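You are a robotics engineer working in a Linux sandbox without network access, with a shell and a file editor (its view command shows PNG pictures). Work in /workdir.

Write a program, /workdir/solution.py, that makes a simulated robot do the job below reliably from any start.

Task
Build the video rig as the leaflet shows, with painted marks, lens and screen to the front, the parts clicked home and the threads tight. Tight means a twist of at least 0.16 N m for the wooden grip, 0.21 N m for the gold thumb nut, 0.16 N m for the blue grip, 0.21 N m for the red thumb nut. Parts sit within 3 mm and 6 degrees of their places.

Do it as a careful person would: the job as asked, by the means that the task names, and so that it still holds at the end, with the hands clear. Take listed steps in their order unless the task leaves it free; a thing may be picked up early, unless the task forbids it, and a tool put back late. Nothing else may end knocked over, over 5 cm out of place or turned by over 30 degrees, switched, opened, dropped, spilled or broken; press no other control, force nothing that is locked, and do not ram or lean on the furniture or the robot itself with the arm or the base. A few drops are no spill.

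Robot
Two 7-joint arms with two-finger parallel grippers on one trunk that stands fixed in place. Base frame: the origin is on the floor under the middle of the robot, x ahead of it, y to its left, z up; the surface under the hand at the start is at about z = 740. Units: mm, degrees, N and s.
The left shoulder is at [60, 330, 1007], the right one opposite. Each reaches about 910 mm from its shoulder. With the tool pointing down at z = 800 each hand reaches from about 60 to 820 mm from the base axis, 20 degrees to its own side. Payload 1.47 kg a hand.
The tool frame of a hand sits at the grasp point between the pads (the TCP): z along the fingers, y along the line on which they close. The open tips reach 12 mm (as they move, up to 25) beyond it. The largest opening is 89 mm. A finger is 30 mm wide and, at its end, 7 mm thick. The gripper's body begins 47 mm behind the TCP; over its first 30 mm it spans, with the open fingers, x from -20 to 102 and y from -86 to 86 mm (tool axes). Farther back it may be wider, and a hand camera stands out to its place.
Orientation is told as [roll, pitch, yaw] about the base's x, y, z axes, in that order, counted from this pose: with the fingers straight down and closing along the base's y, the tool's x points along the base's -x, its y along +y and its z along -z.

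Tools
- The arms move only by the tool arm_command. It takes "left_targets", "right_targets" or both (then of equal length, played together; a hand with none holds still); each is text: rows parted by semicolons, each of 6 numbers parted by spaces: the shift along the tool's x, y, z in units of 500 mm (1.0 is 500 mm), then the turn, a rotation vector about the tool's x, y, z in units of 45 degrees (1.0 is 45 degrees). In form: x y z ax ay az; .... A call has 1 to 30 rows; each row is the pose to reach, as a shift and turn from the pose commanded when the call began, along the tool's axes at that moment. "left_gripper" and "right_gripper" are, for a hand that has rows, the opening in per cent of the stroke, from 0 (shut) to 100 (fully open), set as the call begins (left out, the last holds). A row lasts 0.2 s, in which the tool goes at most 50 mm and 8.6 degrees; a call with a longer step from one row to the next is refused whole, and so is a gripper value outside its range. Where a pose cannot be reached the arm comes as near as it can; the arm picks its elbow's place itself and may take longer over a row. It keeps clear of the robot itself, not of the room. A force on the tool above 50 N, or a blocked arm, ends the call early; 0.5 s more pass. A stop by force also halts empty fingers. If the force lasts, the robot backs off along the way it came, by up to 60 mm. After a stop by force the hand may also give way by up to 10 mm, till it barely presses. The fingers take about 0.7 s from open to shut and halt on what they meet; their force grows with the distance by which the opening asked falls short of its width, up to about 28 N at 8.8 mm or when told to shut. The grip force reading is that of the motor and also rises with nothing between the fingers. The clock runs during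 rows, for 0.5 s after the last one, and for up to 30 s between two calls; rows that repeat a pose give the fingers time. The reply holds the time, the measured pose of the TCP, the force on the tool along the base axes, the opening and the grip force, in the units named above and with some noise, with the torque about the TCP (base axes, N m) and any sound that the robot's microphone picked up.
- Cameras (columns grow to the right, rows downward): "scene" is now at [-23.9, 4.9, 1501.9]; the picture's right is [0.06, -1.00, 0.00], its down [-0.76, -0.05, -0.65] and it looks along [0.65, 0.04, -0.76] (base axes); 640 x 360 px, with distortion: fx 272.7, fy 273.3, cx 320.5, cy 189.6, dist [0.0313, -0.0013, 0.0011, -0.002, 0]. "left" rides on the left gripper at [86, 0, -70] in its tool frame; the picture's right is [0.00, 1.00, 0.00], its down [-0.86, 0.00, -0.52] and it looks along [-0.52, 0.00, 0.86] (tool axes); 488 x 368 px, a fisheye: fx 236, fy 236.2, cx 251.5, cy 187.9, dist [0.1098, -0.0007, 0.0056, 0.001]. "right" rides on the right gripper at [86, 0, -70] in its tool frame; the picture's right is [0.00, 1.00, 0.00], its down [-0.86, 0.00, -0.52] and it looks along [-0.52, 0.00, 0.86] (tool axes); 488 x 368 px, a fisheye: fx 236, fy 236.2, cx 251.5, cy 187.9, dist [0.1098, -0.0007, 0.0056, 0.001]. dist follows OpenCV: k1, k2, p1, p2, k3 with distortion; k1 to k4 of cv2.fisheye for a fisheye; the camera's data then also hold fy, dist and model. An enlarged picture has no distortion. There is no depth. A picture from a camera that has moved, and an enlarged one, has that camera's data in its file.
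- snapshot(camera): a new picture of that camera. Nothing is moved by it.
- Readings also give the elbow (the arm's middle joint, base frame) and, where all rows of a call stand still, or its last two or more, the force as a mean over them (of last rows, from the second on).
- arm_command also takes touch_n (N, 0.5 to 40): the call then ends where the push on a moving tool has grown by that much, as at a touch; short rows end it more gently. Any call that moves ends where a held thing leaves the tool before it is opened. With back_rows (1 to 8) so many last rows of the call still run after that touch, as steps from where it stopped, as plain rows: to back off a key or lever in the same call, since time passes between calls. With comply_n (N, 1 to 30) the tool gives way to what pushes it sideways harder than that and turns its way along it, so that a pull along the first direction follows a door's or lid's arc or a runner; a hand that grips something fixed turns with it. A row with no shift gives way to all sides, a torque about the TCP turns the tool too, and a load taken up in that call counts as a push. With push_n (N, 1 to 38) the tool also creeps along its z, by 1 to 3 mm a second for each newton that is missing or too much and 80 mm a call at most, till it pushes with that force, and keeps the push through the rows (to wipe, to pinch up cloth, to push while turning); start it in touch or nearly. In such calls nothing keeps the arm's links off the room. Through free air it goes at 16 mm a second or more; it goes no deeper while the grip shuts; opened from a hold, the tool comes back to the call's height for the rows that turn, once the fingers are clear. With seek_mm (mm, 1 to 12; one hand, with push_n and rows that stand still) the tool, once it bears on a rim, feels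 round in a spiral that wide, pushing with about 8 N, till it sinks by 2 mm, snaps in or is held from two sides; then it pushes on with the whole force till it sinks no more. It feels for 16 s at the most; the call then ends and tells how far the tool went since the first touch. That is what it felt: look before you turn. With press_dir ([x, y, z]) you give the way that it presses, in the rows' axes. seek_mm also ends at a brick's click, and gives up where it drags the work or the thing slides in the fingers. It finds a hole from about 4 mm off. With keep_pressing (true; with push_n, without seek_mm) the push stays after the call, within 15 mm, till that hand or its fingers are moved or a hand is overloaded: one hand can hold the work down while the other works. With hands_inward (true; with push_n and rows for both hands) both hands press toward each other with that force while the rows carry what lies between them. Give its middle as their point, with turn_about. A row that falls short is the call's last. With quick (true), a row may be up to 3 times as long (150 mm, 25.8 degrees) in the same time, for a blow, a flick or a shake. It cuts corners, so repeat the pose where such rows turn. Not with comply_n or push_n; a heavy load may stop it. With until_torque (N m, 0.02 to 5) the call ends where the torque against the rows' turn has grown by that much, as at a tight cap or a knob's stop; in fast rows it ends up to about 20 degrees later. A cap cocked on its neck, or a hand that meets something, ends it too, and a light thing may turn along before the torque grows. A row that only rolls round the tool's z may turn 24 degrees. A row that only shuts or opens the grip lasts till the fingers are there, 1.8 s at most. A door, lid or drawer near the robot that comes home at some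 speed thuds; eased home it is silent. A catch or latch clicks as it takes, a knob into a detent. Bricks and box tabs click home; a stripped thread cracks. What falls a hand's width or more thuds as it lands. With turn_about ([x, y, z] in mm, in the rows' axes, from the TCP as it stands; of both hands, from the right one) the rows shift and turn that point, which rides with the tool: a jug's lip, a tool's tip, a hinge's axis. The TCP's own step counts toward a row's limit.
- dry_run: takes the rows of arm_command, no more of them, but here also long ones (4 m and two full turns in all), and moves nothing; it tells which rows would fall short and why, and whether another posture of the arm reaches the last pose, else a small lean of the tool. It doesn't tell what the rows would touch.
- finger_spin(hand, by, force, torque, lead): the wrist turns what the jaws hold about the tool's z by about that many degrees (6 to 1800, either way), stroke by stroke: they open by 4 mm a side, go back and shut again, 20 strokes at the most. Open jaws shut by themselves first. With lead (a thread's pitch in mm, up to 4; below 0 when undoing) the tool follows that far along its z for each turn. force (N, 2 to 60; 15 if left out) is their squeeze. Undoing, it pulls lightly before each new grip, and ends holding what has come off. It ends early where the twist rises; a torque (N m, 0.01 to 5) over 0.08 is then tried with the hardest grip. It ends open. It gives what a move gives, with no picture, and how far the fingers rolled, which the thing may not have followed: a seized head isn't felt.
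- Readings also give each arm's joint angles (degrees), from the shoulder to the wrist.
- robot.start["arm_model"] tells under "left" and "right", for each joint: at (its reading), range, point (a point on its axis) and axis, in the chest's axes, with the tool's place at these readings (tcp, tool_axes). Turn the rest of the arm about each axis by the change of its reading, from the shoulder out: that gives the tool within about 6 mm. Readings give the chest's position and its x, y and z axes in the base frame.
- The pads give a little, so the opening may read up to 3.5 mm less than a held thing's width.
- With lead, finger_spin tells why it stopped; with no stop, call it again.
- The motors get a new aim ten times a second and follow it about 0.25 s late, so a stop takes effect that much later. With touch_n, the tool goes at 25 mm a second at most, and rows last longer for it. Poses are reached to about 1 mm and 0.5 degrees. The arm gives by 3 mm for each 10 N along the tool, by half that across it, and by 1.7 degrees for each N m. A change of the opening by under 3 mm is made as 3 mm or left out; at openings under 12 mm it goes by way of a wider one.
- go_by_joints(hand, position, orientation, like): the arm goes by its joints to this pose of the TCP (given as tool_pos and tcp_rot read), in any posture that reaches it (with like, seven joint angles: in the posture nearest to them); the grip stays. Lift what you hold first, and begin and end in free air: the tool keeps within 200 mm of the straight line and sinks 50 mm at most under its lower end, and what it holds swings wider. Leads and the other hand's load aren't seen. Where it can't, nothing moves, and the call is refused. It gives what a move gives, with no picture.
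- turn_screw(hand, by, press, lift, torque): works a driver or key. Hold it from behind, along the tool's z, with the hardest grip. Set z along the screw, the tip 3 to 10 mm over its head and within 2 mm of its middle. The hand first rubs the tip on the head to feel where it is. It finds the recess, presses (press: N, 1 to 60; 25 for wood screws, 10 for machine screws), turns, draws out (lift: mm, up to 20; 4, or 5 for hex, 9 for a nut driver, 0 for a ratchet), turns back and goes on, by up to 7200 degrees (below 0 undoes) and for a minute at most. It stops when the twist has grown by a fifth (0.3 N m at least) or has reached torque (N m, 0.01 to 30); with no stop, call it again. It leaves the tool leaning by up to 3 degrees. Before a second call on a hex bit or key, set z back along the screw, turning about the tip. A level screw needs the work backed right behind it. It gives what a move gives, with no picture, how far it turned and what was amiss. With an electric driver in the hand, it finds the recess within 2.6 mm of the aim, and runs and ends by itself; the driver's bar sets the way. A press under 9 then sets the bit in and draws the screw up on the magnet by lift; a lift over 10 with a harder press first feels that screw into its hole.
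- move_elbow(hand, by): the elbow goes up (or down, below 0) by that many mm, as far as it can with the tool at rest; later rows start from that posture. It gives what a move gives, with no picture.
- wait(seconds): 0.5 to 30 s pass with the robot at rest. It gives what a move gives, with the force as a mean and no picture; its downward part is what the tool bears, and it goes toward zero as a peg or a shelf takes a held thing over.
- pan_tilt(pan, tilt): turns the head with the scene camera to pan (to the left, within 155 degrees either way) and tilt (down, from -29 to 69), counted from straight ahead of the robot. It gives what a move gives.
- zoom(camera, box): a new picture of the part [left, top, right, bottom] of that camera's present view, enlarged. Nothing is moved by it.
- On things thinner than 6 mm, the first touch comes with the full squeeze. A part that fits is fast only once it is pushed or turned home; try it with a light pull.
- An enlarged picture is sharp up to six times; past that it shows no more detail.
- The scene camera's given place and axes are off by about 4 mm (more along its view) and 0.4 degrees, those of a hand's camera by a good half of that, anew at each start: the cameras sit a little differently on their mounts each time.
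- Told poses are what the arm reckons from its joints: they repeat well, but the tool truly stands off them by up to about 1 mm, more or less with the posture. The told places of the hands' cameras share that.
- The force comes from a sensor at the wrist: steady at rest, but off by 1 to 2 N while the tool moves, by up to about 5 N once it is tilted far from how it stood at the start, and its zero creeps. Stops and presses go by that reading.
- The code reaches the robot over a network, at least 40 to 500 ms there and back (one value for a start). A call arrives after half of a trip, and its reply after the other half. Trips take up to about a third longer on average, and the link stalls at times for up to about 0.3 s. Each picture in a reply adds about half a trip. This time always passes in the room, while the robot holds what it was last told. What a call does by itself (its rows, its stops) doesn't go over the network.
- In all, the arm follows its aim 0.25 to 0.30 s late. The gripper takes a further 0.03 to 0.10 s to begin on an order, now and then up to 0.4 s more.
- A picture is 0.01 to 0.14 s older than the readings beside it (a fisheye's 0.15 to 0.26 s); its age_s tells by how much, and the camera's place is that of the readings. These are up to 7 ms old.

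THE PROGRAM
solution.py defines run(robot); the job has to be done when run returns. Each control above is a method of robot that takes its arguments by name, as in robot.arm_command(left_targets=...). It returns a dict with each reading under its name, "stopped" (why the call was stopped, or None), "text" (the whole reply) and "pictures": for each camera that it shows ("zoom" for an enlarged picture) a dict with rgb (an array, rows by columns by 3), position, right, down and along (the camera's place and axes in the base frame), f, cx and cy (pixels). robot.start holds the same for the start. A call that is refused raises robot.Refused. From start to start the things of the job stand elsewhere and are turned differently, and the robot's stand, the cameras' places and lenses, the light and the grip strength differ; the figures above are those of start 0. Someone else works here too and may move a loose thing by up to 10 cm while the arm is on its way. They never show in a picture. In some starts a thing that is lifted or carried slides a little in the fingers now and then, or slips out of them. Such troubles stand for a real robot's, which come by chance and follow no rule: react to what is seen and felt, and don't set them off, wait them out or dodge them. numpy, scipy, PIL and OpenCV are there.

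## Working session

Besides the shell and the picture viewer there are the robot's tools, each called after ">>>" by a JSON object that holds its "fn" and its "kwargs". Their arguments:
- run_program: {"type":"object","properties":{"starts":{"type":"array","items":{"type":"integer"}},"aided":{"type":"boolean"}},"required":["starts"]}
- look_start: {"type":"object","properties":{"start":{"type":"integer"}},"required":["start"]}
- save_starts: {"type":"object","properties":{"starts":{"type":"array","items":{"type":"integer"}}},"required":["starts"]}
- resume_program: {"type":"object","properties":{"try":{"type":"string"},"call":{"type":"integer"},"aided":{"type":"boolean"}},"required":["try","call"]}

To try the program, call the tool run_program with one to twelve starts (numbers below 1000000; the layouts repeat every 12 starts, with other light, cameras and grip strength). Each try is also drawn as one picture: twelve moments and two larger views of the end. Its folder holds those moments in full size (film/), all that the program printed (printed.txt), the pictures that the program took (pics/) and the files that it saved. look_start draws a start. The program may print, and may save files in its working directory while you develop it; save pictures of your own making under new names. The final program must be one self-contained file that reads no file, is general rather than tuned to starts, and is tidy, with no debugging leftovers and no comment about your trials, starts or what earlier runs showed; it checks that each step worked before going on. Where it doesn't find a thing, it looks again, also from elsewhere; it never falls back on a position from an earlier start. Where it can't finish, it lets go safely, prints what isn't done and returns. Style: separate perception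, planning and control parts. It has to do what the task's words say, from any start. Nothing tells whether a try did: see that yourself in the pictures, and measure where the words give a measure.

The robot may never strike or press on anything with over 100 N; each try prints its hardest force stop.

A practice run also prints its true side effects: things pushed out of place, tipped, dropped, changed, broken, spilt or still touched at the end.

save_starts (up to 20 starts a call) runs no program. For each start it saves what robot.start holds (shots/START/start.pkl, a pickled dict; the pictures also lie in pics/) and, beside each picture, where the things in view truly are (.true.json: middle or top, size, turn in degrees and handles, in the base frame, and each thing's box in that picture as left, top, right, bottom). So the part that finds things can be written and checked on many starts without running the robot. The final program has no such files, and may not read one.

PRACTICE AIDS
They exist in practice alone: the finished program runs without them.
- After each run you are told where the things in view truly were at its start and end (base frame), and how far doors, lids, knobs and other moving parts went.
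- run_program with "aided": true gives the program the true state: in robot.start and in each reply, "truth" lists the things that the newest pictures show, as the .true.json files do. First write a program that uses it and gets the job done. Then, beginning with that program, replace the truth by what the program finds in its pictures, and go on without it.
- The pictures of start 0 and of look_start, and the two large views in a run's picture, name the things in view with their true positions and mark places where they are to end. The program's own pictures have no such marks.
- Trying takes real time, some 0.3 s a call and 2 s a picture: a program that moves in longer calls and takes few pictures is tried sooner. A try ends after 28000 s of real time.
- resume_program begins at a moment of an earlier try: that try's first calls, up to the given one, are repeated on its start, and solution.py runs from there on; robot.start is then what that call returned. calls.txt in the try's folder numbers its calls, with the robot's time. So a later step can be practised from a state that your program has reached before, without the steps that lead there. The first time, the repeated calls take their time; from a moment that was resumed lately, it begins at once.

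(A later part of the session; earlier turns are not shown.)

```bash
cd /workdir && cat src/h_job.py
```

```text
# ======================================================================================================
# The job
# ======================================================================================================

TABLE_LEVEL = 740.0
BUILD_X = 592.0             # the base plate is drawn this near, so that both arms reach the top of the rig
LENIENCE = 0.33             # for a second try, when a part's colours have not been recognised
TORQUE_MARGIN = 1.5         # threads are tightened this much beyond what they need


class RigMoved(Trouble):
    """The pictures do not show the rig where it was."""


class Survey:
    """Looks the table over with all three cameras."""

    def __init__(self, arms, eyes):
        self.arms, self.eyes = arms, eyes

    def overview(self, region):
        """Views of a region from the head and from above; the hands begin and end parked."""
        pictures = self.eyes.tiles("scene", region, (TABLE_LEVEL, TABLE_LEVEL + 110), 3, 2)
        for hand in HANDS:
            middle = np.mean(region[1]) + SIDE[hand] * np.ptp(region[1]) / 4
            for x, tilt in ((520, 10), (640, 30)):
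                R = rot(-tilt * Y) @ rot(180 * Z) @ DOWN
                self.arms.go_by_joints(hand, pose((x, middle, 1180) - R @ HAND_CAMERA[:3, 3], R))
                pictures += [self.eyes.picture(hand, np.array([left, 30]), np.array([left + 186, 216])) for left in (70, 247)]
            self.arms.go_by_joints(hand, parked(hand))
        return pictures

    def plate_views(self, plate, ground):
        """Close pictures of the base plate from many sides, by both hands."""
        target, pictures = apply(plate.pose, 12 * Z), []
        for hand in HANDS:
            tools = viewpoints(hand, target, 300, Obstacles(ground, [plate.skin]))
            for tool in sorted(varied(tools[(tools[:, 2, 3] > 935) & (tools[:, 0, 3] < 700)], 4), key=lambda T: posture(hand, T)[1]):
                above = shifted(tool, (-30, 0, 70))
                self.arms.go_by_joints(hand, above)
                self.arms.follow(hand, np.array([*line(above, tool), tool]))
                pictures.append(self.eyes.close_up(hand, target, 135))
                self.arms.move(hand, above)
            self.arms.go_by_joints(hand, parked(hand))
        return pictures

    def first_look(self):
        """Finds the ground, the base plate and the parts, and on the way how the cameras sit."""
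        for hand in HANDS:
            self.arms.go_by_joints(hand, parked(hand))
        self.eyes.face_table()
        pictures = self.overview(((330, 900), (-560, 600)))
        self.eyes.learn_casts(pictures)
        ground = find_ground([Evidence(picture) for picture in pictures], TABLE_LEVEL)
        views = [Evidence(picture, ground) for picture in pictures]
        sighting = find_upright(PLATE, views, ground, [], ((450, 800), (-300, 300)))
        if sighting is None:
            raise Trouble("the base plate is not in view")
        close = [self.eyes.close_up("scene", sighting.thing.middle, 110)] + self.plate_views(sighting.thing, ground)
        pairs = [(picture, plate_in(picture, ground, sighting.thing)) for picture in close]
        pairs = [pair for pair in pairs if pair[1] is not None]
        if len(pairs) < 5:
            raise Trouble("the base plate is not seen well enough")
        where, self.eyes.mounts = calibrate(pairs, TABLE_LEVEL)
        for picture in pictures:
            picture.pose = picture.told @ self.eyes.mounts[picture.camera]
        plate = Thing(PLATE, where)
        ground = find_ground([Evidence(picture) for picture in pictures], where[2, 3] - MAT_THICKNESS)
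        scene = Scene(ground, {PLATE: plate}, {}, [], np.zeros((0, 3)), pose((min(BUILD_X, where[0, 3]), *where[1:3, 3])))
        views = [Evidence(picture, ground, [plate]) for picture in pictures]
        leaflet = find_upright(LEAFLET, views, ground, [plate], ((700, 1000), (-300, 300)))
        if leaflet:
            scene.fixtures.append(leaflet.thing)
            for view in views:
                view.claim(leaflet.thing)
        sides = ground.mat(110)[:, 1]
        found = find_all(KIT, views, ground, scene.things(), ((320, 920), (sides.min(), sides.max())))
        scene.loose = {thing.part: thing for thing in found}
        scene.clutter = find_clutter(views, ground, scene.things(), ((260, 1000), (-800, 800)))
        return scene


class Builder:
    """Puts the parts in, one after the other, checking each step."""

    def __init__(self, arms, eyes, scene):
        self.arms, self.eyes, self.scene = arms, eyes, scene
        self.hands = Hands(arms, scene)
        self.home = scene.rig[PLATE].pose
        self.marks = {}             # how sure it is, for each part, which way its mark faces
        self.fast = set()           # the parts that have clicked home or been screwed tight
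        self.pull_out = set()       # the parts that sit badly and have to be put in anew
        self.not_at_seat = set()    # the lost parts that have been looked for at their seats
        self.shunned = []           # grasps that failed, as hand and tool pose
        self.random = np.random.default_rng(0)

    # ---- Looking

    def pictures(self, hand, place, radius):
        return [self.eyes.close_up(camera, place, radius) for camera in (hand, "scene")]

    def views(self, pictures, part, lenience=0.0):
        """The evidence of these pictures about a part."""
        views = [Evidence(picture, self.scene.ground, self.scene.things(part, PLATE), lenience) for picture in pictures]
        for view in views:
            view.count_as_ground(self.scene.rig[PLATE])
        return views

    def note(self, thing, views):
        """Takes down where a loose part lies and which way it faces."""
        scene, part = self.scene, thing.part
        if part in scene.loose:
            poses = thing.pose @ part.twins
            turns = gap(poses[:, None] @ part.spins, scene.loose[part].pose)[1].min(1)
            thing.pose = poses[turns.argmin()]
            if turns.min() > 40:
                self.marks.pop(part, None)
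        T, certainty = facing(thing, views, scene.things(part))
        if certainty >= self.marks.get(part, MARK_UNKNOWN):
            thing.pose, self.marks[part] = T, certainty
        scene.loose[part] = thing
        scene.lost.pop(part, None)
        return thing

    def make_sure(self, thing, pictures):
        """Checks a loose part's pose with fresh pictures and takes it down; None if it is not there."""
        scene, part = self.scene, thing.part
        for lenience in (0.0, LENIENCE):
            fresh, earlier = self.views(pictures, part, lenience), self.views(thing.pictures, part, lenience)
            seen = recheck(thing, fresh, earlier, scene.floor(thing.skin[:, 2].min() + 6), scene.things(part))
            if seen:
                return self.note(seen, [view for view in fresh + earlier if view.picture in seen.pictures])
        return None

    def look_again(self, hand, part):
        """Looks at a loose part from where the hand is; it may have been moved."""
        thing = self.scene.loose[part]
        return self.make_sure(thing, self.pictures(hand, thing.middle, part.shape.radius + 28)) or self.search(part)

    def look_round(self, place, radius, count):
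        """Pictures of a place from the head and from several sides."""
        hand = min(HANDS, key=lambda h: np.linalg.norm(place - shoulder(h)) - 60 * (not self.hands.is_parked(h)))
        pictures, tools = [], viewpoints(hand, place, 130 + 1.3 * radius, self.scene.obstacles())
        for tool in varied(tools, count, self.random.uniform(0, 20, len(tools))):
            with suppress(Trouble):
                self.hands.travel(hand, tool, STROKE)
                pictures.append(self.eyes.close_up(hand, place, radius))
        self.hands.park(hand)
        return pictures + [self.eyes.close_up("scene", place, radius)]

    def search(self, part):
        """Finds a part that is not where it was: first at its seat, then round its last place, then on the whole table."""
        scene = self.scene
        if part in scene.loose:
            scene.lost[part] = scene.loose.pop(part)
        lost, found = scene.lost.get(part), None
        if lost and part not in self.not_at_seat and PARTS[part.parent] in scene.rig and misfit(lost, scene.seat(part))[0] < 12:
            self.not_at_seat.add(part)
            views = self.views(self.look_round(lost.middle, part.shape.radius + 40, 2), part)
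            guess = fit_at_seat(lost, scene.seat(part), views, scene.things(), 1.4)
            if guess:
                return self.note(guess.things[0], views)
        self.marks.pop(part, None)
        if lost:
            place = np.r_[lost.middle[:2], scene.ground.level + 20]
            found = self.find_among(self.look_round(place, 130 + part.shape.radius / 2, 3), part, around(place, 150))
        if not found:
            region = (240, 1020), (-780, 780)
            for hand in HANDS:
                self.hands.park(hand)
            found = self.find_among(Survey(self.arms, self.eyes).overview(region), part, region)
        if not found:
            self.not_at_seat.discard(part)
            raise Trouble("it is nowhere to be seen")
        return found

    def find_among(self, pictures, part, region):
        """Looks for a part in these pictures, on the ground and on the rig, and makes sure of it from nearby."""
        scene, refuted = self.scene, []
        for lenience in (0.0, LENIENCE, LENIENCE):
            views = self.views(pictures, part, lenience)
            for view in views:
                view.keep_to_table(scene.ground)
                for thing in refuted:
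                    view.claim(thing)
            sightings = [find(part, views, scene.floor(level), scene.things(), region) for level in (0, np.inf)]
            for sighting in sorted(filter(None, sightings), key=lambda s: -s.merit):
                thing = sighting.thing
                if all(np.linalg.norm(thing.middle - other.middle) > 10 for other in refuted):
                    thing.pictures = tuple(view.picture for view in showing(thing, views))
                    seen = self.make_sure(thing, self.look_round(thing.middle, part.shape.radius + 28, 2))
                    if seen:
                        return seen
                    refuted.append(thing)
        return None

    def make_out_mark(self, part):
        """Looks at a part from the sides where its mark may be; tells whether it is then known which way it faces."""
        scene, thing = self.scene, self.scene.loose[part]
        if len(part.twins) == 1:
            return True
        for T in (thing.pose @ np.array(part.twins)[:, None] @ part.spins).reshape(-1, 4, 4):
            if self.marks.get(part) != MARK_SEEN and gap(pose(thing.middle), pose(scene.loose[part].middle))[0] < 10:
                view = plan_view(apply(T, part.mark_place), T[:3, :3] @ part.mark_normal, scene, part)
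                if view:
                    self.hands.travel(*view, STROKE)
                    self.look_again(view[0], part)
        return self.marks.get(part, MARK_UNKNOWN) > MARK_UNKNOWN

    def look_in_hand(self, place, radius, *cameras):
        """Sees how the held part lies in the hand; returns the guess of it and the views."""
        grip, scene = self.hands.grip, self.scene
        tool = self.arms.tool(grip.hand)
        views = [Evidence(self.eyes.close_up(camera, place, radius)) for camera in (grip.hand, "scene", *cameras)]
        guess = fit_in_hand(self.hands.held(), tool, views, scene.things())
        if guess.support > 0.4:
            grip.load.pose = inv(tool) @ guess.pose
        return guess, views

    def find_rig(self, pictures, others=()):
        """Brings the rig's place up to date."""
        scene = self.scene
        if not fit_rig(scene, pictures, [*scene.loose.values(), *others]):
            raise RigMoved("the rig is not where it was")

    def search_rig(self):
        """Looks for the rig with the head and from several sides."""
        scene, plate = self.scene, self.scene.rig[PLATE]
        for hand in HANDS:
            self.hands.park(hand)
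        pictures = self.eyes.tiles("scene", around(plate.middle, 260), (plate.middle[2], plate.middle[2] + 200), 2, 1)
        views = [Evidence(picture, scene.ground, scene.fixtures) for picture in pictures]
        sighting = find_upright(whole_rig(scene), views, scene.ground, [], around(plate.middle, 120))
        if sighting and sighting.quality > 0.5:
            scene.move_rig(sighting.thing.pose)
        fit_rig(scene, self.look_round(plate.middle + 40 * Z, 170, 2), scene.loose.values())

    # ---- Moving loose parts

    def pick_up(self, part, aside=False):
        """Takes a part as its next transfer demands, after a fresh look; returns that transfer."""
        scene, hands = self.scene, self.hands
        if part not in scene.loose:
            self.search(part)
        for _ in range(5):
            transfer = plan_transfer(scene.loose[part], scene, self.shunned, aside)
            hand, grasp = transfer.hand, transfer.grasp
            try:
                hands.travel(hand, backed(transfer.source @ grasp.pose, STANDOFF), grasp.width + transfer.spread)
                stand = self.arms.tool(hand)
                sources = self.look_again(hand, part).pose @ part.spins
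                source = sources[gap(sources, transfer.source)[1].argmin()]
                tool = source @ grasp.pose
                if (np.less(gap(tool, transfer.source @ grasp.pose), (9, 10)).all() and gap(stand, self.arms.tool(hand))[0] < 1
                        and np.isfinite(table_cost(scene.obstacles(part), hand, tool, grasp, transfer.spread - 2))):
                    self.not_at_seat.discard(part)
                    hands.take(hand, Thing(part, source), grasp)
                    return transfer
            except Slipped:
                raise
            except Trouble:
                self.shunned.append((hand, transfer.source @ grasp.pose))
                raise
        raise Trouble("it does not lie as it seemed to")

    def put_down(self, target=None):
        """Puts the held part down in this pose, or else wherever that is easiest."""
        hands, scene, grip = self.hands, self.scene, self.hands.grip
        for _ in range(3):
            if target is None or not fits_there(grip, target, scene):
                target = easiest_rest(grip, hands.held(), scene)
            above = shifted(target, LIFT * Z)
            hands.travel(grip.hand, above @ inv(grip.load.pose))
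            self.look_in_hand(hands.held().middle, grip.load.part.shape.radius + 15)
            if np.less(gap(hands.held().pose, above), (9, 8)).all() and fits_there(grip, target, scene):
                break
        hands.set_down(target)

    def hand_over(self, transfer):
        """Passes the held part to the other hand, which is to make this transfer."""
        hands, giver, grasp = self.hands, self.hands.grip, transfer.grasp
< truncated lines 284-333 >
...d.part
        parent = self.scene.rig.get(PARTS[part.parent])
        beside, height, _ = misfit(hands.held(), self.scene.seat(part)) if parent else (np.inf, 0, 0)
        if hands.lift(max(part.entry + 20 - height, 10) if beside < 15 else 15):
            self.put_down()
        else:
            hands.let_go()

    def move_aside(self, part, depth=0):
        """Puts a part down somewhere free; tells whether that is done, or only room was made for it."""
        try:
            transfer = self.pick_up(part, aside=True)
        except Blocked:
            return self.make_room(part, depth)
        self.put_down(transfer.target)
        return True

    def make_room(self, part, depth=0):
        """Moves away a neighbour that keeps the fingers from a part, or else draws the part into the open."""
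        scene = self.scene
        for other in neighbours(scene.loose[part], scene) if depth < 2 else ():
            with suppress(Blocked):
                self.move_aside(other.part, depth + 1)
                return False
        if depth > 0:
            raise Blocked("no grasp is free")
        try:
            hand, tool, shift = plan_drag(scene.loose[part], scene)
        except Blocked:
            scene.pare_clutter(scene.loose[part])
            self.search(part)
            raise
        self.hands.travel(hand, backed(tool, 40), 0)
        self.hands.drag(hand, tool, shift)
        scene.loose[part] = Thing(part, shifted(scene.loose[part].pose, shift))
        self.look_again(hand, part)
        return False

    def clear_away(self, bar_too, *but):
        """Moves the parts that lie where the rig will need the room."""
        def cleared(part):
            thing = self.scene.loose.get(part) or self.search(part)
            return not in_the_way(thing.skin, self.scene, bar_too).any() or self.move_aside(part)

        for part in list(self.scene.loose):
            if part not in {*but, *self.fast}:
                self.persist(partial(cleared, part), 8)

    # ---- Moving the base plate

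    def draw_plate_near(self):
        """Takes the base plate by its front frame and slides it to the site."""
        arms, hands, scene = self.arms, self.hands, self.scene
        plate, width = scene.rig[PLATE], 60.4
        if np.less(gap(plate.pose, scene.site), (10, 3)).all():
            return True
        hand = "left" if plate.pose[1, 3] > 0 else "right"
        grasp = upright_tool((FRONT_X, 0, 12 + fingertip(width + 10)), 90 * SIDE[hand])
        hands.travel(hand, backed(plate.pose @ grasp, STANDOFF), width + 10)
        self.find_rig(self.pictures(hand, plate.middle, 130))
        arms.move(hand, backed(plate.pose @ grasp, 7), 20)
        arms.move(hand, backed(plate.pose @ grasp, -4), 1.2, touch_n=3)
        arms.move(hand, backed(arms.tool(hand), fingertip(width) - fingertip(width + 10) + 1.6))
        arms.stay(hand, 1, width - 10)
        if abs(arms.opening(hand) - width) < 4:
            held = inv(arms.tool(hand)) @ plate.pose
            arms.move(hand, scene.site @ inv(held), 6, touch_n=25)
            scene.move_rig(arms.tool(hand) @ held)
        arms.stay(hand, 1, width + 10)
        hands.withdraw(hand, STANDOFF)
        self.find_rig(self.pictures(hand, plate.middle, 130))
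        return np.less(gap(plate.pose, scene.site), (10, 3)).all()

    def push_plate_back(self):
        """Slides the rig back to where the base plate lay; tells whether it is there."""
        hands, plate = self.hands, self.scene.rig[PLATE]
        if np.less(gap(plate.pose, self.home), (2.5, 1.2)).all():
            return True
        for hand in HANDS:
            hands.park(hand)
        for hand in HANDS:
            hands.go(hand, shifted(plate.pose @ pushing_pose(hand), -16 * plate.pose[:3, 0]), 0)
        for goal in (self.home @ pose(-6 * X), self.home):
            self.find_rig([self.eyes.close_up(camera, plate.middle, 150) for camera in ("scene",) + HANDS])
            hands.push_plate(goal)
        for hand in HANDS:
            hands.withdraw(hand, STANDOFF)
        self.find_rig([self.eyes.close_up(camera, plate.middle, 150) for camera in ("scene",) + HANDS])
        return np.less(gap(plate.pose, self.home), (25, 10)).all()

    # ---- Building

    def aim(self):
        """From above its seat: lines the held part up by eye; returns the seat."""
        hands, scene, grip = self.hands, self.scene, self.hands.grip
        part = grip.load.part
        parent, hover = PARTS[part.parent], pose((part.entry + HOVER) * Z)
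        for attempt in range(4):
            mouth = apply(scene.seat(part), (part.entry + 0.35 * part.shape.high[2]) * Z)
            guess, views = self.look_in_hand(mouth, part.shape.radius + 32)
            pictures = [view.picture for view in views]
            T, certainty = facing(guess.things[0], views, scene.things())
            if part.turns == 1 and certainty >= self.marks.get(part, MARK_UNKNOWN) - 1 and certainty and gap(T, guess.pose)[1] > 90:
                self.marks.pop(part, None)
                raise Trouble("its mark does not face the front")
            other = better_lookalike(guess.things[0], self.arms.tool(grip.hand), views, scene.things()) if attempt == 0 else None
            if other:
                grip.load.pose = inv(self.arms.tool(grip.hand)) @ other.pose
                raise Trouble("it is the wrong way round in the hand")
            if guess.support < 0.4 or part.joint == "thread" and not on_tool_axis(grip):
                raise Trouble("it is not in the hand as it should be")
            self.find_rig(pictures, guess.things)
            seats = fit_pair(guess, scene.rig[parent], pictures, scene.things(parent)) @ part.spins
            seat = seats[gap(seats, guess.pose)[1].argmin()]
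            grip.load.pose = inv(self.arms.tool(grip.hand)) @ guess.pose
            off, turn = gap(guess.pose, seat @ hover)
            if off < 2.5 and turn < 2:
                return seat
            tool = seat @ hover @ inv(grip.load.pose)
            if turn > 25 or not reaches(grip.hand, tool, 2, 160) or scene.obstacles().room(grip.hand, tool, grip.grasp.width) < 1:
                break
            self.arms.follow(grip.hand, np.array([*line(self.arms.tool(grip.hand), tool, 10), tool]))
            hands.check_grip()
        raise Trouble("it cannot be lined up in this grasp")

    def put_in(self, target):
        """Puts the held part into its seat and lets go; tells whether it is built in."""
        hands, scene, grip = self.hands, self.scene, self.hands.grip
        part, hand, clicks = grip.load.part, grip.hand, self.arms.clicks
        above = shifted(target, np.outer(part.entry + HOVER + np.array([10, 17, 24]), Z)) @ inv(grip.load.pose)
        hands.travel(hand, above[np.sum(reaches(hand, above[1:], 4))])
        for offsets in SEARCHES:
            seat = self.aim()
            rise = letting_go(scene.obstacles(), hand, seat @ inv(grip.load.pose), grip.grasp.width, part, -0.3)[1]
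            if rise is None:
                raise Trouble("the fingers have no room at the seat")
            if hands.insert(seat, rise, offsets):
                break
        else:
            raise Trouble("it does not go in")
        if part.joint == "thread":
            fast = hands.screw_on(TORQUE_MARGIN * part.tight)
        else:
            fast = self.arms.clicks > clicks
            hands.let_go()
        if fast:
            self.fast.add(part)
        hands.withdraw(hand)
        return self.secure(part, hand)

    def look_at_seat(self, hand, part):
        """Sees how a part sits that was left at its seat; returns that seat."""
        scene, thing = self.scene, self.scene.loose[part]
        place, radius = apply(scene.seat(part), (part.entry + part.shape.high[2]) / 2 * Z), part.shape.radius + 30
        pictures = self.pictures(hand, place, radius) if hand else self.look_round(place, radius, 2)
        self.find_rig(pictures)
        guess = fit_at_seat(thing, scene.seat(part), self.views(pictures, part), scene.things(part))
        if guess is None and hand:
            return self.look_at_seat(None, part)
        if guess is None:
            self.fast.discard(part)
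            scene.lost[part] = scene.loose.pop(part)
            raise Trouble("it is not in its seat")
        parent = PARTS[part.parent]
        seat = fit_pair(guess, scene.rig[parent], pictures, scene.things(part, parent))
        scene.loose[part] = guess.things[0]
        return seat

    def sits_well(self, part, seat):
        return np.less(misfit(self.scene.loose[part], seat), (3, 3, 5.5) if part in self.fast else (2.5, 2.2, 4.5)).all()

    def secure(self, part, hand=None):
        """Checks a part that is in its seat, and drives it home if need be; tells whether it is built in."""
        scene, felt_home, put_there = self.scene, False, hand is not None
        for attempt in range(3):
            seat = self.look_at_seat(hand, part)
            if hand and not self.sits_well(part, seat) and (part in self.fast or not in_mouth(scene.loose[part], seat)):
                seat = self.look_at_seat(None, part)
            well, inside = self.sits_well(part, seat), in_mouth(scene.loose[part], seat)
            if (well or inside and felt_home) and (part in self.fast or part.joint == "slide" and (put_there or felt_home)):
                scene.rig[part] = Thing(part, scene.seat(part))
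                del scene.loose[part]
                return True
            if attempt == 2 or not inside:
                break
            if part.joint == "thread":
                hand = self.tighten(part)
            else:
                hand, height = self.press(part, seat, hand)
                felt_home = abs(height) < 2
                if height < -4.5:
                    scene.lost[part] = scene.loose.pop(part)
                    raise Trouble("it is not in its seat")
        self.fast.discard(part)
        self.pull_out.add(part)
        return False

    def press(self, part, seat, hand):
        """Presses a part home with shut fingertips; returns the hand that did it, and how far above its seat it felt the part."""
        scene, thing, clicks = self.scene, self.scene.loose[part], self.arms.clicks
        hand, tool = plan_press(Thing(part, seat), scene.obstacles(part), [hand, OTHER[hand]] if hand else list(HANDS))
        self.hands.travel(hand, shifted(tool, (max(misfit(thing, seat)[1], 0) + 9) * Z), 0)
        height = self.hands.press_home(hand, tool, (7, 15, 23, 30, 36) if part.joint == "click" else (7,))
        if self.arms.clicks > clicks:
            self.fast.add(part)
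        return hand, height

    def tighten(self, part):
        """Takes a part that stands on its thread and screws it tight; returns the hand that did it."""
        transfer = Regrasps(self.scene.loose[part], self.scene).search(0)
        if transfer is None:
            raise Trouble("no grasp is free")
        hand, grasp = transfer.hand, transfer.grasp
        self.hands.travel(hand, backed(transfer.source @ grasp.pose, STANDOFF), grasp.width + transfer.spread)
        self.hands.grasp(hand, Thing(part, transfer.source), grasp)
        if self.hands.screw_on(TORQUE_MARGIN * part.tight):
            self.fast.add(part)
        self.hands.withdraw(hand)
        return hand

    def advance(self, part):
        """Takes a part one transfer further; tells whether it is built in."""
        scene = self.scene
        if part not in scene.loose:
            self.search(part)
        seated = in_mouth(scene.loose[part], scene.seat(part))
        if seated and part not in self.pull_out:
            return self.secure(part)
        self.pull_out.discard(part)
        try:
            transfer = self.pick_up(part, aside=not self.make_out_mark(part))
        except Blocked:
            return self.make_room(part)
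        except Caught:
            if seated and part.joint == "click":
                self.fast.add(part)
            raise
        try:
            if transfer.onward:
                self.hand_over(transfer.onward)
                transfer = transfer.onward
            return self.put_in(transfer.target) if transfer.final else self.put_down(transfer.target)
        except Trouble as trouble:
            if not isinstance(trouble, Slipped):
                self.shunned.append((transfer.hand, transfer.target @ transfer.grasp.pose))
            raise

    def build_in(self, part):
        if part is BAR:
            self.clear_away(True, part)
        self.shunned.clear()
        self.persist(partial(self.advance, part), 40)

    def audit(self):
        """Looks the rig over from three sides; parts that are no longer in it are taken for lost."""
        scene = self.scene
        pictures = self.look_round(apply(scene.rig[PLATE].pose, (20, 0, 110)), 210, 2)
        self.find_rig(pictures)
        views = [Evidence(picture) for picture in pictures]
        for part in KIT[::-1]:
            alike, area = colour_areas(scene.rig[part], views, scene.things(part))
            if alike < 0.25 * area - 20 and all(PARTS[other.parent] is not part for other in KIT if other in scene.rig):
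                scene.lost[part] = scene.rig.pop(part)
                self.fast.discard(part)

    def build(self):
        """Builds in, in the leaflet's order, whatever is not in the rig."""
        self.clear_away(False)
        self.persist(self.draw_plate_near, 4)
        for _ in range(2):
            for part in KIT:
                if part not in self.scene.rig:
                    self.build_in(part)
            with suppress(Trouble):
                self.audit()
            if len(self.scene.rig) > len(KIT):
                break

    def finish(self):
        """Empties the hands, slides the rig back and takes the hands away; tells whether the rig is back."""
        with suppress(Trouble):
            self.recover(None)
            if self.hands.grip:
                self.hands.let_go()
        try:
            self.persist(self.push_plate_back, 3)
            return True
        except Trouble:
            return False
        finally:
            for hand in HANDS:
                with suppress(Trouble):
                    self.hands.park(hand)


def survey(arms, eyes):
    for _ in range(2):
        with suppress(Trouble):
            return Survey(arms, eyes).first_look()
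    return None


def run(robot):
    arms = Arms(robot)
    eyes = Eyes(arms)
    scene = survey(arms, eyes)
    if scene is None:
        print("Nothing is built: the base plate was not found.")
        return
    builder = Builder(arms, eyes, scene)
    try:
        builder.build()
    except Trouble as trouble:
        print(f"Gave up: {trouble}.")
    if not builder.finish():
        print("Not done: the base plate is not back in its place.")
    missing = [part.name for part in KIT if part not in scene.rig]
    print(f"Not done: {', '.join(missing)}." if missing else "The rig is built.")
```

```bash
cd /workdir && cat src/g_control.py
```

```text
# ======================================================================================================
# Control
# ======================================================================================================

class Slipped(Trouble):
    """The hand has lost what it held."""


class Caught(Trouble):
    """A part does not come along when it is lifted."""


class Arms:
    """The robot's readings and its moves."""

    def __init__(self, robot):
        self.robot, self.readings = robot, robot.start
        self.calls, self.clicks, self.pressing = 0, 0, 0.0

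    def call(self, name, **arguments):
        """Runs a control of the robot, and returns why it stopped early, if it did."""
        try:
            reply = getattr(self.robot, name)(**arguments)
        except self.robot.Refused as refusal:
            raise Trouble(str(refusal)) from refusal
        self.readings = {**self.readings, **reply}
        self.calls += 1
        self.clicks += bool(re.search(r"heard:.*(snap|click)", reply["text"]))
        return reply["stopped"]

    def tool(self, hand):
        turn = Rotation.from_euler("xyz", self.readings[f"{hand}_tcp_rot"], degrees=True).as_matrix()
        return pose(self.readings[f"{hand}_tool_pos"], turn @ DOWN)

    def opening(self, hand):
        return float(np.clip(self.readings[f"{hand}_gripper_width"], 0, STROKE))

    def is_twisted(self, hand):
        """Whether the arm has wandered into a posture in which it soon comes to the end of a joint."""
        joints = self.readings[f"{hand}_joint angles"]
        return abs(joints[0]) > 115 or abs(joints[2]) > 85 or joints[5] < 0

    def bodies(self, camera):
        """The convex bodies of the robot that may stand in this camera's way."""
        found, cube = [], corners(np.array([[(-55.0,) * 3, (55.0,) * 3]]))[0]
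        for hand in HANDS:
            tool, boxes = self.tool(hand), hand_boxes(self.opening(hand))
            if hand == camera:
                boxes = finger_boxes(self.opening(hand))
                boxes[:, 0, 2] = np.maximum(boxes[:, 0, 2], -85)
            elif camera == "scene":
                joints = [shoulder(hand), self.readings[f"{hand}_elbow"], posture(hand, tool)[2], apply(tool, -250 * Z)]
                found += [np.vstack([a + cube, b + cube]) for a, b in zip(joints, joints[1:])]
            elif gap(tool, self.tool(camera))[0] > 250:
                continue
            found += list(apply(tool, np.vstack([corners(boxes), corners(boxes) * [1, -1, 1]])))
        return found

    @staticmethod
    def rows(steps):
        """The text of the rows; steps holds, by hand, the poses to pass in the frame of the tool as it stands."""
        tables = {hand: np.c_[poses[:, :3, 3] / 500, rotvec(poses[:, :3, :3]) / 45] for hand, poses in steps.items()}
        return {f"{hand}_targets": ";".join(" ".join(f"{value:.6f}" for value in row) for row in table)
                for hand, table in tables.items()}

    def command(self, steps, opening=None, **options):
        if opening is not None:
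            options.update({f"{hand}_gripper": float(np.clip(100 * opening / STROKE, 0, 100)) for hand in steps})
        return self.call("arm_command", **self.rows(steps), **options)

    def follow(self, hand, poses, opening=None, rehearse=False, **options):
        """Passes through the poses; returns why it stopped early, if it did."""
        start = self.tool(hand)
        while len(poses):
            steps = inv(start) @ poses[:30]
            steps = steps[np.maximum.accumulate(gap(steps, np.eye(4))[1]) < 168]
            if rehearse:
                misses = re.findall(r"short by ([\d.]+) mm and ([\d.]+)", self.robot.dry_run(**self.rows({hand: steps}))["text"])
                if np.greater(np.array(misses, float).reshape(-1, 2), (6, 2.5)).any():
                    raise OutOfReach("the arm cannot go that way")
            stopped = self.command({hand: steps}, opening, **options)
            if stopped:
                return stopped
            start, poses, opening = poses[len(steps) - 1], poses[len(steps):], None
        return None

    def move(self, hand, T, step=30.0, **options):
        return self.follow(hand, line(self.tool(hand), T, step), **options)

    def stay(self, hand, rows=2, opening=None, **options):
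        return self.command({hand: np.tile(np.eye(4), (rows, 1, 1))}, opening, **options)

    def push(self, hand, force, rows=6):
        """Presses straight down with this force, giving way to the sides."""
        self.pressing = force
        self.stay(hand, rows, push_n=force, comply_n=1, press_dir=(-self.tool(hand)[2, :3]).tolist())

    def press(self, hand, forces, floor):
        """Presses harder and harder, till there is a click or the tool has sunk to this level."""
        clicks = self.clicks
        for force in forces:
            if self.clicks == clicks and self.tool(hand)[2, 3] > floor:
                self.push(hand, force, 8)

    def ease_off(self, hand):
        """Takes the push away in steps; the bent arm would skid if it straightened at once."""
        while self.pressing > 1:
            self.push(hand, 0.42 * self.pressing if self.pressing > 4.5 else 1)

    def go_by_joints(self, hand, T):
        """Takes up a pose in free air with the elbow up and the wrist unwound."""
        away = T[:3, 3] - shoulder(hand)
        like = [-SIDE[hand] * np.degrees(np.arctan2(away[1], away[0])), 10, 0, 100, 0, 70, SIDE[hand] * posture(hand, T)[1]]
        turn = Rotation.from_matrix(T[:3, :3] @ DOWN).as_euler("xyz", degrees=True)
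        self.call("go_by_joints", hand=hand, position=T[:3, 3].tolist(), orientation=turn.tolist(), like=np.array(like).tolist())


class Eyes:
    """Takes enlarged pictures of places in the room."""

    def __init__(self, arms):
        self.arms = arms
        self.lenses = dict(arms.robot.start["pictures"])
        self.mounts = {camera: np.eye(4) for camera in ("scene",) + HANDS}
        self.casts = dict.fromkeys(self.mounts)

    def learn_casts(self, pictures):
        """Learns each camera's colour cast from pictures of the table."""
        self.casts = {camera: np.median([colour_cast(p) for p in pictures if p.camera == camera], 0) for camera in self.casts}
        for picture in pictures:
            picture.cast = self.casts[picture.camera]

    def face_table(self):
        self.arms.call("pan_tilt", pan=0, tilt=50)
        self.lenses["scene"] = self.arms.robot.snapshot(camera="scene")["pictures"]["scene"]

    def bounds(self, camera, points):
        """The corners of the box that points take up in a camera's plain picture."""
        lens = self.lenses[camera]
        if camera == "scene":
            local = (points - lens["position"]) @ np.c_[lens["right"], lens["down"], lens["along"]]
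            flat = local[:, :2] / local[:, 2:]
        else:
            local = apply(inv(self.arms.tool(camera) @ HAND_CAMERA), points)
            flat = unit(local[:, :2]) * np.radians(np.minimum(angle(local, Z), 42))[:, None]
        pixels = flat * (1 + lens["dist"][0] * np.sum(flat ** 2, 1, keepdims=True)) * lens["f"] + [lens["cx"], lens["cy"]]
        return pixels.min(0), pixels.max(0)

    def picture(self, camera, low, high):
        size = np.array(self.lenses[camera]["rgb"].shape[1::-1])
        half = np.clip((high - low) / 2, size / 12 if camera == "scene" else 50, size / 2)
        middle = np.clip((low + high) / 2, half, size - half)
        shot = self.arms.robot.zoom(camera=camera, box=np.r_[middle - half, middle + half].round().astype(int).tolist())
        return Picture(shot["pictures"]["zoom"], camera, self.mounts[camera], self.casts[camera], self.arms.bodies(camera))

    def close_up(self, camera, place, radius):
        return self.picture(camera, *self.bounds(camera, place + radius * sphere(40)))

    def tiles(self, camera, region, levels, columns, rows):
        """Pictures that together cover a region of the table."""
        low, high = self.bounds(camera, np.array(list(itertools.product(*region, levels)), float))
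        low, high = np.maximum(low, 0), np.minimum(high, self.lenses[camera]["rgb"].shape[1::-1])
        size = (high - low) / [columns, rows]
        return [self.picture(camera, low + size * cell - 2, low + size * cell + size + 2)
                for cell in itertools.product(range(columns), range(rows))]


def parked(hand):
    return upright_tool((300, 620 * SIDE[hand], 1060), 180 + 50 * SIDE[hand])


@dataclass
class Grip:
    """A part in a hand; its pose is in the tool's frame."""
    hand: str
    load: Thing
    grasp: np.record


class Hands:
    """Moves the hands about the scene, one at a time, and takes and leaves things."""

    def __init__(self, arms, scene):
        self.arms, self.scene = arms, scene
        self.grip = None

    def held(self):
        return Thing(self.grip.load.part, self.arms.tool(self.grip.hand) @ self.grip.load.pose)

    def check_grip(self):
        """Raises Slipped if the fingers have closed on nothing; the part is then lost."""
        if self.grip and self.arms.opening(self.grip.hand) < max(self.grip.grasp.width - 6, 0.3 * self.grip.grasp.width):
            self.scene.lost[self.grip.load.part] = self.held()
            self.grip = None
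            raise Slipped("it slipped out of the fingers")

    def is_parked(self, hand):
        return gap(self.arms.tool(hand), parked(hand))[0] < 20

    def park(self, hand):
        with suppress(OutOfReach):
            if not self.is_parked(hand):
                self.go(hand, parked(hand))
        if not self.is_parked(hand) or self.arms.is_twisted(hand):
            self.unwind(hand)

    def unwind(self, hand):
        """Parks the hand by way of its joints, high above everything, which gives the arm its plain posture back."""
        arms = self.arms
        if not self.is_parked(hand):
            arms.follow(hand, way_up(hand, arms.tool(hand), self.scene.obstacles(), arms.opening(hand)))
        for share in (0.0, 0.5, 1.0):
            if share:
                arms.call("move_elbow", hand=hand, by=300)
                away = (arms.tool(hand)[:3, 3] - shoulder(hand)) * [1, 1, 0]
                arms.move(hand, shifted(arms.tool(hand), share * (380 * unit(away) - away)), 40)
            with suppress(Trouble):
                arms.go_by_joints(hand, parked(hand))
                break
        self.check_grip()

    def go(self, hand, T, opening=None):
        """Goes to a pose over the things that are in the way."""
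        arms = self.arms
        load = self.grip.load if self.grip and self.grip.hand == hand else None
        other = [apply(arms.tool(OTHER[hand]), hand_points(round(arms.opening(OTHER[hand]))))]
        obstacles = self.scene.obstacles(extra=other + ([self.held().skin] if self.grip and not load else []))
        path = route(hand, arms.tool(hand), T, obstacles, max(arms.opening(hand), opening or 0), load)
        stopped = arms.follow(hand, np.array([*path, T]), opening, rehearse=True)
        self.check_grip()
        if stopped:
            raise Trouble(f"the hand was stopped: {stopped}")
        if np.greater(gap(arms.tool(hand), T), (12, 5)).any():
            raise OutOfReach("the hand did not get there")

    def reach(self, hand, T, opening=None):
        """The same, if need be in another posture."""
        try:
            self.go(hand, T, opening)
        except OutOfReach:
            self.unwind(hand)
            self.go(hand, T, opening)

    def travel(self, hand, T, opening=None):
        """The same once the other hand is out of the way."""
        self.park(OTHER[hand])
        if self.arms.is_twisted(hand) and not self.grip:
            self.park(hand)
        self.reach(hand, T, opening)

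    def withdraw(self, hand, by=45.0):
        """Draws the hand back along its fingers."""
        self.arms.move(hand, raised(hand, backed(self.arms.tool(hand), by), 0), 15)

    def reach_in(self, hand, tool, grasp):
        """From in front of a part: brings the open fingers round it; tells whether they are left pressing on the ground."""
        arms = self.arms
        advance = fingertip(grasp.width) - fingertip(arms.opening(hand))
        arms.move(hand, backed(tool, STANDOFF - 22))
        arms.move(hand, backed(tool, 6 if grasp.skim else 1), 5, touch_n=4)
        if grasp.skim and gap(arms.tool(hand), tool)[0] < 8:
            arms.move(hand, backed(tool, -advance - 4), 1, touch_n=2)
            if advance > 1:
                arms.move(hand, backed(arms.tool(hand), advance - 0.4))
        if gap(arms.tool(hand), tool)[0] > 4.5:
            raise Trouble("the fingers met something on their way in")
        if grasp.skim and advance <= 1:
            arms.stay(hand, 4, push_n=8)
            return True
        if gap(arms.tool(hand), tool)[0] > 0.9 and not grasp.skim:
            arms.move(hand, tool)
        return False

    def pinch(self, hand, thing, grasp):
        """From in front of a thing: reaches in and shuts the fingers on it; returns the grip."""
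        arms = self.arms
        pressing = self.reach_in(hand, thing.pose @ grasp.pose, grasp)
        arms.stay(hand, 1, grasp.width - 10)
        local = inv(arms.tool(hand)) @ thing.pose
        if pressing:
            arms.move(hand, backed(arms.tool(hand), 5))
        if not -4.5 < arms.opening(hand) - grasp.width < 2.5 or arms.opening(hand) < 0.3 * grasp.width:
            arms.stay(hand, 1, arms.opening(hand) + 14)
            raise Trouble("the fingers did not find it as thick as it is")
        squared = turned(local, aligning(local[:3, :3] @ grasp.pose[:3, 1], Y), apply(local, grasp.centre))
        return Grip(hand, Thing(thing.part, shifted(squared, -apply(squared, grasp.centre)[1] * Y)), grasp)

    def grasp(self, hand, thing, grasp):
        self.grip = self.pinch(hand, thing, grasp)
        del self.scene.loose[thing.part]

    def take(self, hand, thing, grasp):
        self.grasp(hand, thing, grasp)
        if not self.lift(LIFT):
            self.arms.stay(hand, 3, comply_n=1)
            if self.lift(LIFT):
                return
            self.arms.move(hand, thing.pose @ grasp.pose, 4, touch_n=6)
            self.let_go()
            raise Caught("it is caught on something")

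    def take_over(self, hand, grasp):
        """From in front of the held part: takes it from the other hand, which then leaves."""
        giver, self.grip = self.grip, self.pinch(hand, self.held(), grasp)
        self.arms.stay(giver.hand, 1, giver.grasp.width + 11)
        self.withdraw(giver.hand, STANDOFF)
        self.park(giver.hand)

    def lift(self, by):
        """Raises the held part; tells whether it came along freely."""
        arms, hand = self.arms, self.grip.hand
        arms.ease_off(hand)
        stopped = arms.move(hand, raised(hand, shifted(arms.tool(hand), by * Z), 0), 7, touch_n=5 + 2 * self.grip.load.part.bulk[1])
        self.check_grip()
        return not stopped

    def let_go(self, spread=None):
        """Opens the fingers and takes down where the part was left."""
        thing, (hand, width) = self.held(), (self.grip.hand, self.grip.grasp.width)
        self.arms.stay(hand, 1, width + (spread or release_spread(width)))
        self.scene.loose[thing.part], self.grip = thing, None
        return thing

    def set_down(self, T):
        """From above: lowers the held part onto the ground in this pose, lets go and withdraws."""
        arms, hand = self.arms, self.grip.hand
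        tool = T @ inv(self.grip.load.pose)
        arms.move(hand, shifted(tool, 4 * Z), 6, touch_n=4) or arms.move(hand, shifted(tool, -5 * Z), 1.2, touch_n=2.5)
        self.check_grip()
        thing = self.let_go(11.0)
        thing.pose = come_to_rest(thing, self.scene.ground)
        self.withdraw(hand, STANDOFF)

    def height(self, seat):
        return self.held().pose[2, 3] - seat[2, 3]

    def engage(self, seat, deepest, offsets):
        """From above its seat: lowers the held part into the mouth, trying beside it if it lands on the rim; tells if it is in."""
        arms, hand, part = self.arms, self.grip.hand, self.grip.load.part
        tool, clicks = seat @ inv(self.grip.load.pose), arms.clicks
        inside = part.entry - (2 if part.entry - part.travel < SHALLOW else 4)
        for offset in offsets:
            aim = shifted(tool, seat[:3, :2] @ offset)
            arms.move(hand, shifted(aim, (part.entry + 4) * Z), 8)
            arms.move(hand, shifted(aim, max(part.entry - 7, deepest) * Z), 1.5, touch_n=3)
            arms.press(hand, (4, 9, 15) if part.entry < SHALLOW else (4,), tool[2, 3] + inside - 1)
            self.check_grip()
            if arms.clicks > clicks or self.height(seat) < inside or not self.lift(4):
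                return True
        self.lift(HOVER - 4)
        return False

    def lower(self, seat, deepest):
        """Slides the held part down its seat to this height; where it binds, it is pushed and gives way to the sides."""
        arms, hand, part = self.arms, self.grip.hand, self.grip.load.part
        for _ in range(4):
            if self.height(seat) > deepest + 1.5:
                arms.ease_off(hand)
                if arms.move(hand, shifted(arms.tool(hand), (deepest - self.height(seat)) * Z), 3, touch_n=4):
                    arms.push(hand, 5)
                    if self.height(seat) < deepest + (CATCH if part.joint == "click" else 7):
                        break

    def insert(self, seat, rise, offsets):
        """Puts the held part in, down to this height over its seat or till it clicks; tells whether it went in."""
        arms, hand, part = self.arms, self.grip.hand, self.grip.load.part
        deepest, clicks = max(rise, part.travel), arms.clicks
        if not self.engage(seat, deepest, offsets):
            return False
        if part.entry >= SHALLOW and arms.clicks == clicks:
            self.lower(seat, deepest)
        if rise == 0 and arms.clicks == clicks:
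            centred = part.joint == "click" and np.linalg.norm(self.grip.grasp.centre[:2] - part.press[:2]) < 12
            forces = [force for force in ((5, 10, 15, 20, 25) if centred else (4,)) if force > arms.pressing]
            arms.press(hand, forces, arms.tool(hand)[2, 3] - self.height(seat) - 2.5)
        arms.ease_off(hand)
        self.check_grip()
        if part.joint == "slide" and self.height(seat) > rise + 0.4 * part.entry:
            raise Trouble("it jams on its way in")
        return True

    def press_home(self, hand, tool, forces):
        """From above: presses with shut fingertips, harder and harder; returns how far above this pose they stopped."""
        arms = self.arms
        arms.move(hand, shifted(tool, -2 * Z), 1.5, touch_n=3)
        arms.press(hand, forces, tool[2, 3] - 5)
        arms.ease_off(hand)
        height = arms.tool(hand)[2, 3] - tool[2, 3]
        arms.move(hand, raised(hand, shifted(arms.tool(hand), 45 * Z), 0), 12)
        return height

    def drag(self, hand, tool, shift):
        """From in front of this pose: puts shut fingertips on a part and slides it along the ground."""
        arms = self.arms
        arms.move(hand, backed(tool, 8), 8, touch_n=3) or arms.move(hand, shifted(tool, -4 * Z), 1.5, touch_n=2)
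        arms.push(hand, 4, 4)
        arms.move(hand, shifted(arms.tool(hand), shift), 3.5, push_n=4, press_dir=(-arms.tool(hand)[2, :3]).tolist())
        arms.ease_off(hand)
        self.withdraw(hand, STANDOFF)

    def screw_on(self, torque):
        """Starts the held part on its thread under a light push, then spins it till it is tight."""
        arms, hand = self.arms, self.grip.hand
        arms.push(hand, 6)
        arms.command({hand: pose(R=rot(np.outer(np.arange(1, 13) * 13.5, Z)))}, push_n=6, comply_n=1)
        arms.ease_off(hand)
        for _ in range(4):
            if arms.call("finger_spin", hand=hand, by=900, force=20, torque=torque, lead=THREAD_PITCH):
                break
        tight = "torque asked for" in arms.readings["text"]
        self.let_go(8.0)
        return tight

    def push_plate(self, goal):
        """From in front of its edge: slides the base plate to this pose with both hands."""
        arms, plate = self.arms, self.scene.rig[PLATE].pose
        for hand in HANDS:
            arms.move(hand, shifted(plate @ pushing_pose(hand), 4 * plate[:3, 0]), 2, touch_n=2)
        stations = line(plate, goal, 6, 1) @ inv(plate)
        for chunk in np.array_split(stations, len(stations) // 31 + 1):
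            tools = {hand: arms.tool(hand) for hand in HANDS}
            motions = chunk @ plate @ inv(self.scene.rig[PLATE].pose)
            arms.command({hand: inv(tool) @ motions @ tool for hand, tool in tools.items()}, touch_n=35)
            middle = np.mean([arms.tool(hand)[:3, 3] - tool[:3, 3] for hand, tool in tools.items()], 0)
            self.scene.move_rig(shifted(pose(self.scene.rig[PLATE].pose[:3, 3], (chunk[-1] @ plate)[:3, :3]), middle))
        arms.command({hand: inv(arms.tool(hand)) @ shifted(arms.tool(hand), -12 * goal[:3, 0])[None] for hand in HANDS})


def ring(radius, count):
    turns = np.arange(count) * 2 * np.pi / count
    return list(radius * np.c_[np.cos(turns), np.sin(turns)])


SHALLOW = 9.0               # in joints less deep than this, the catch begins right at the mouth
CATCH = 22.0                # in deeper ones it may begin this far above the seat
THREAD_PITCH = 1.27
SEARCHES = [np.zeros(2)] + ring(1.0, 4), [np.zeros(2)] + ring(1.9, 6)
```

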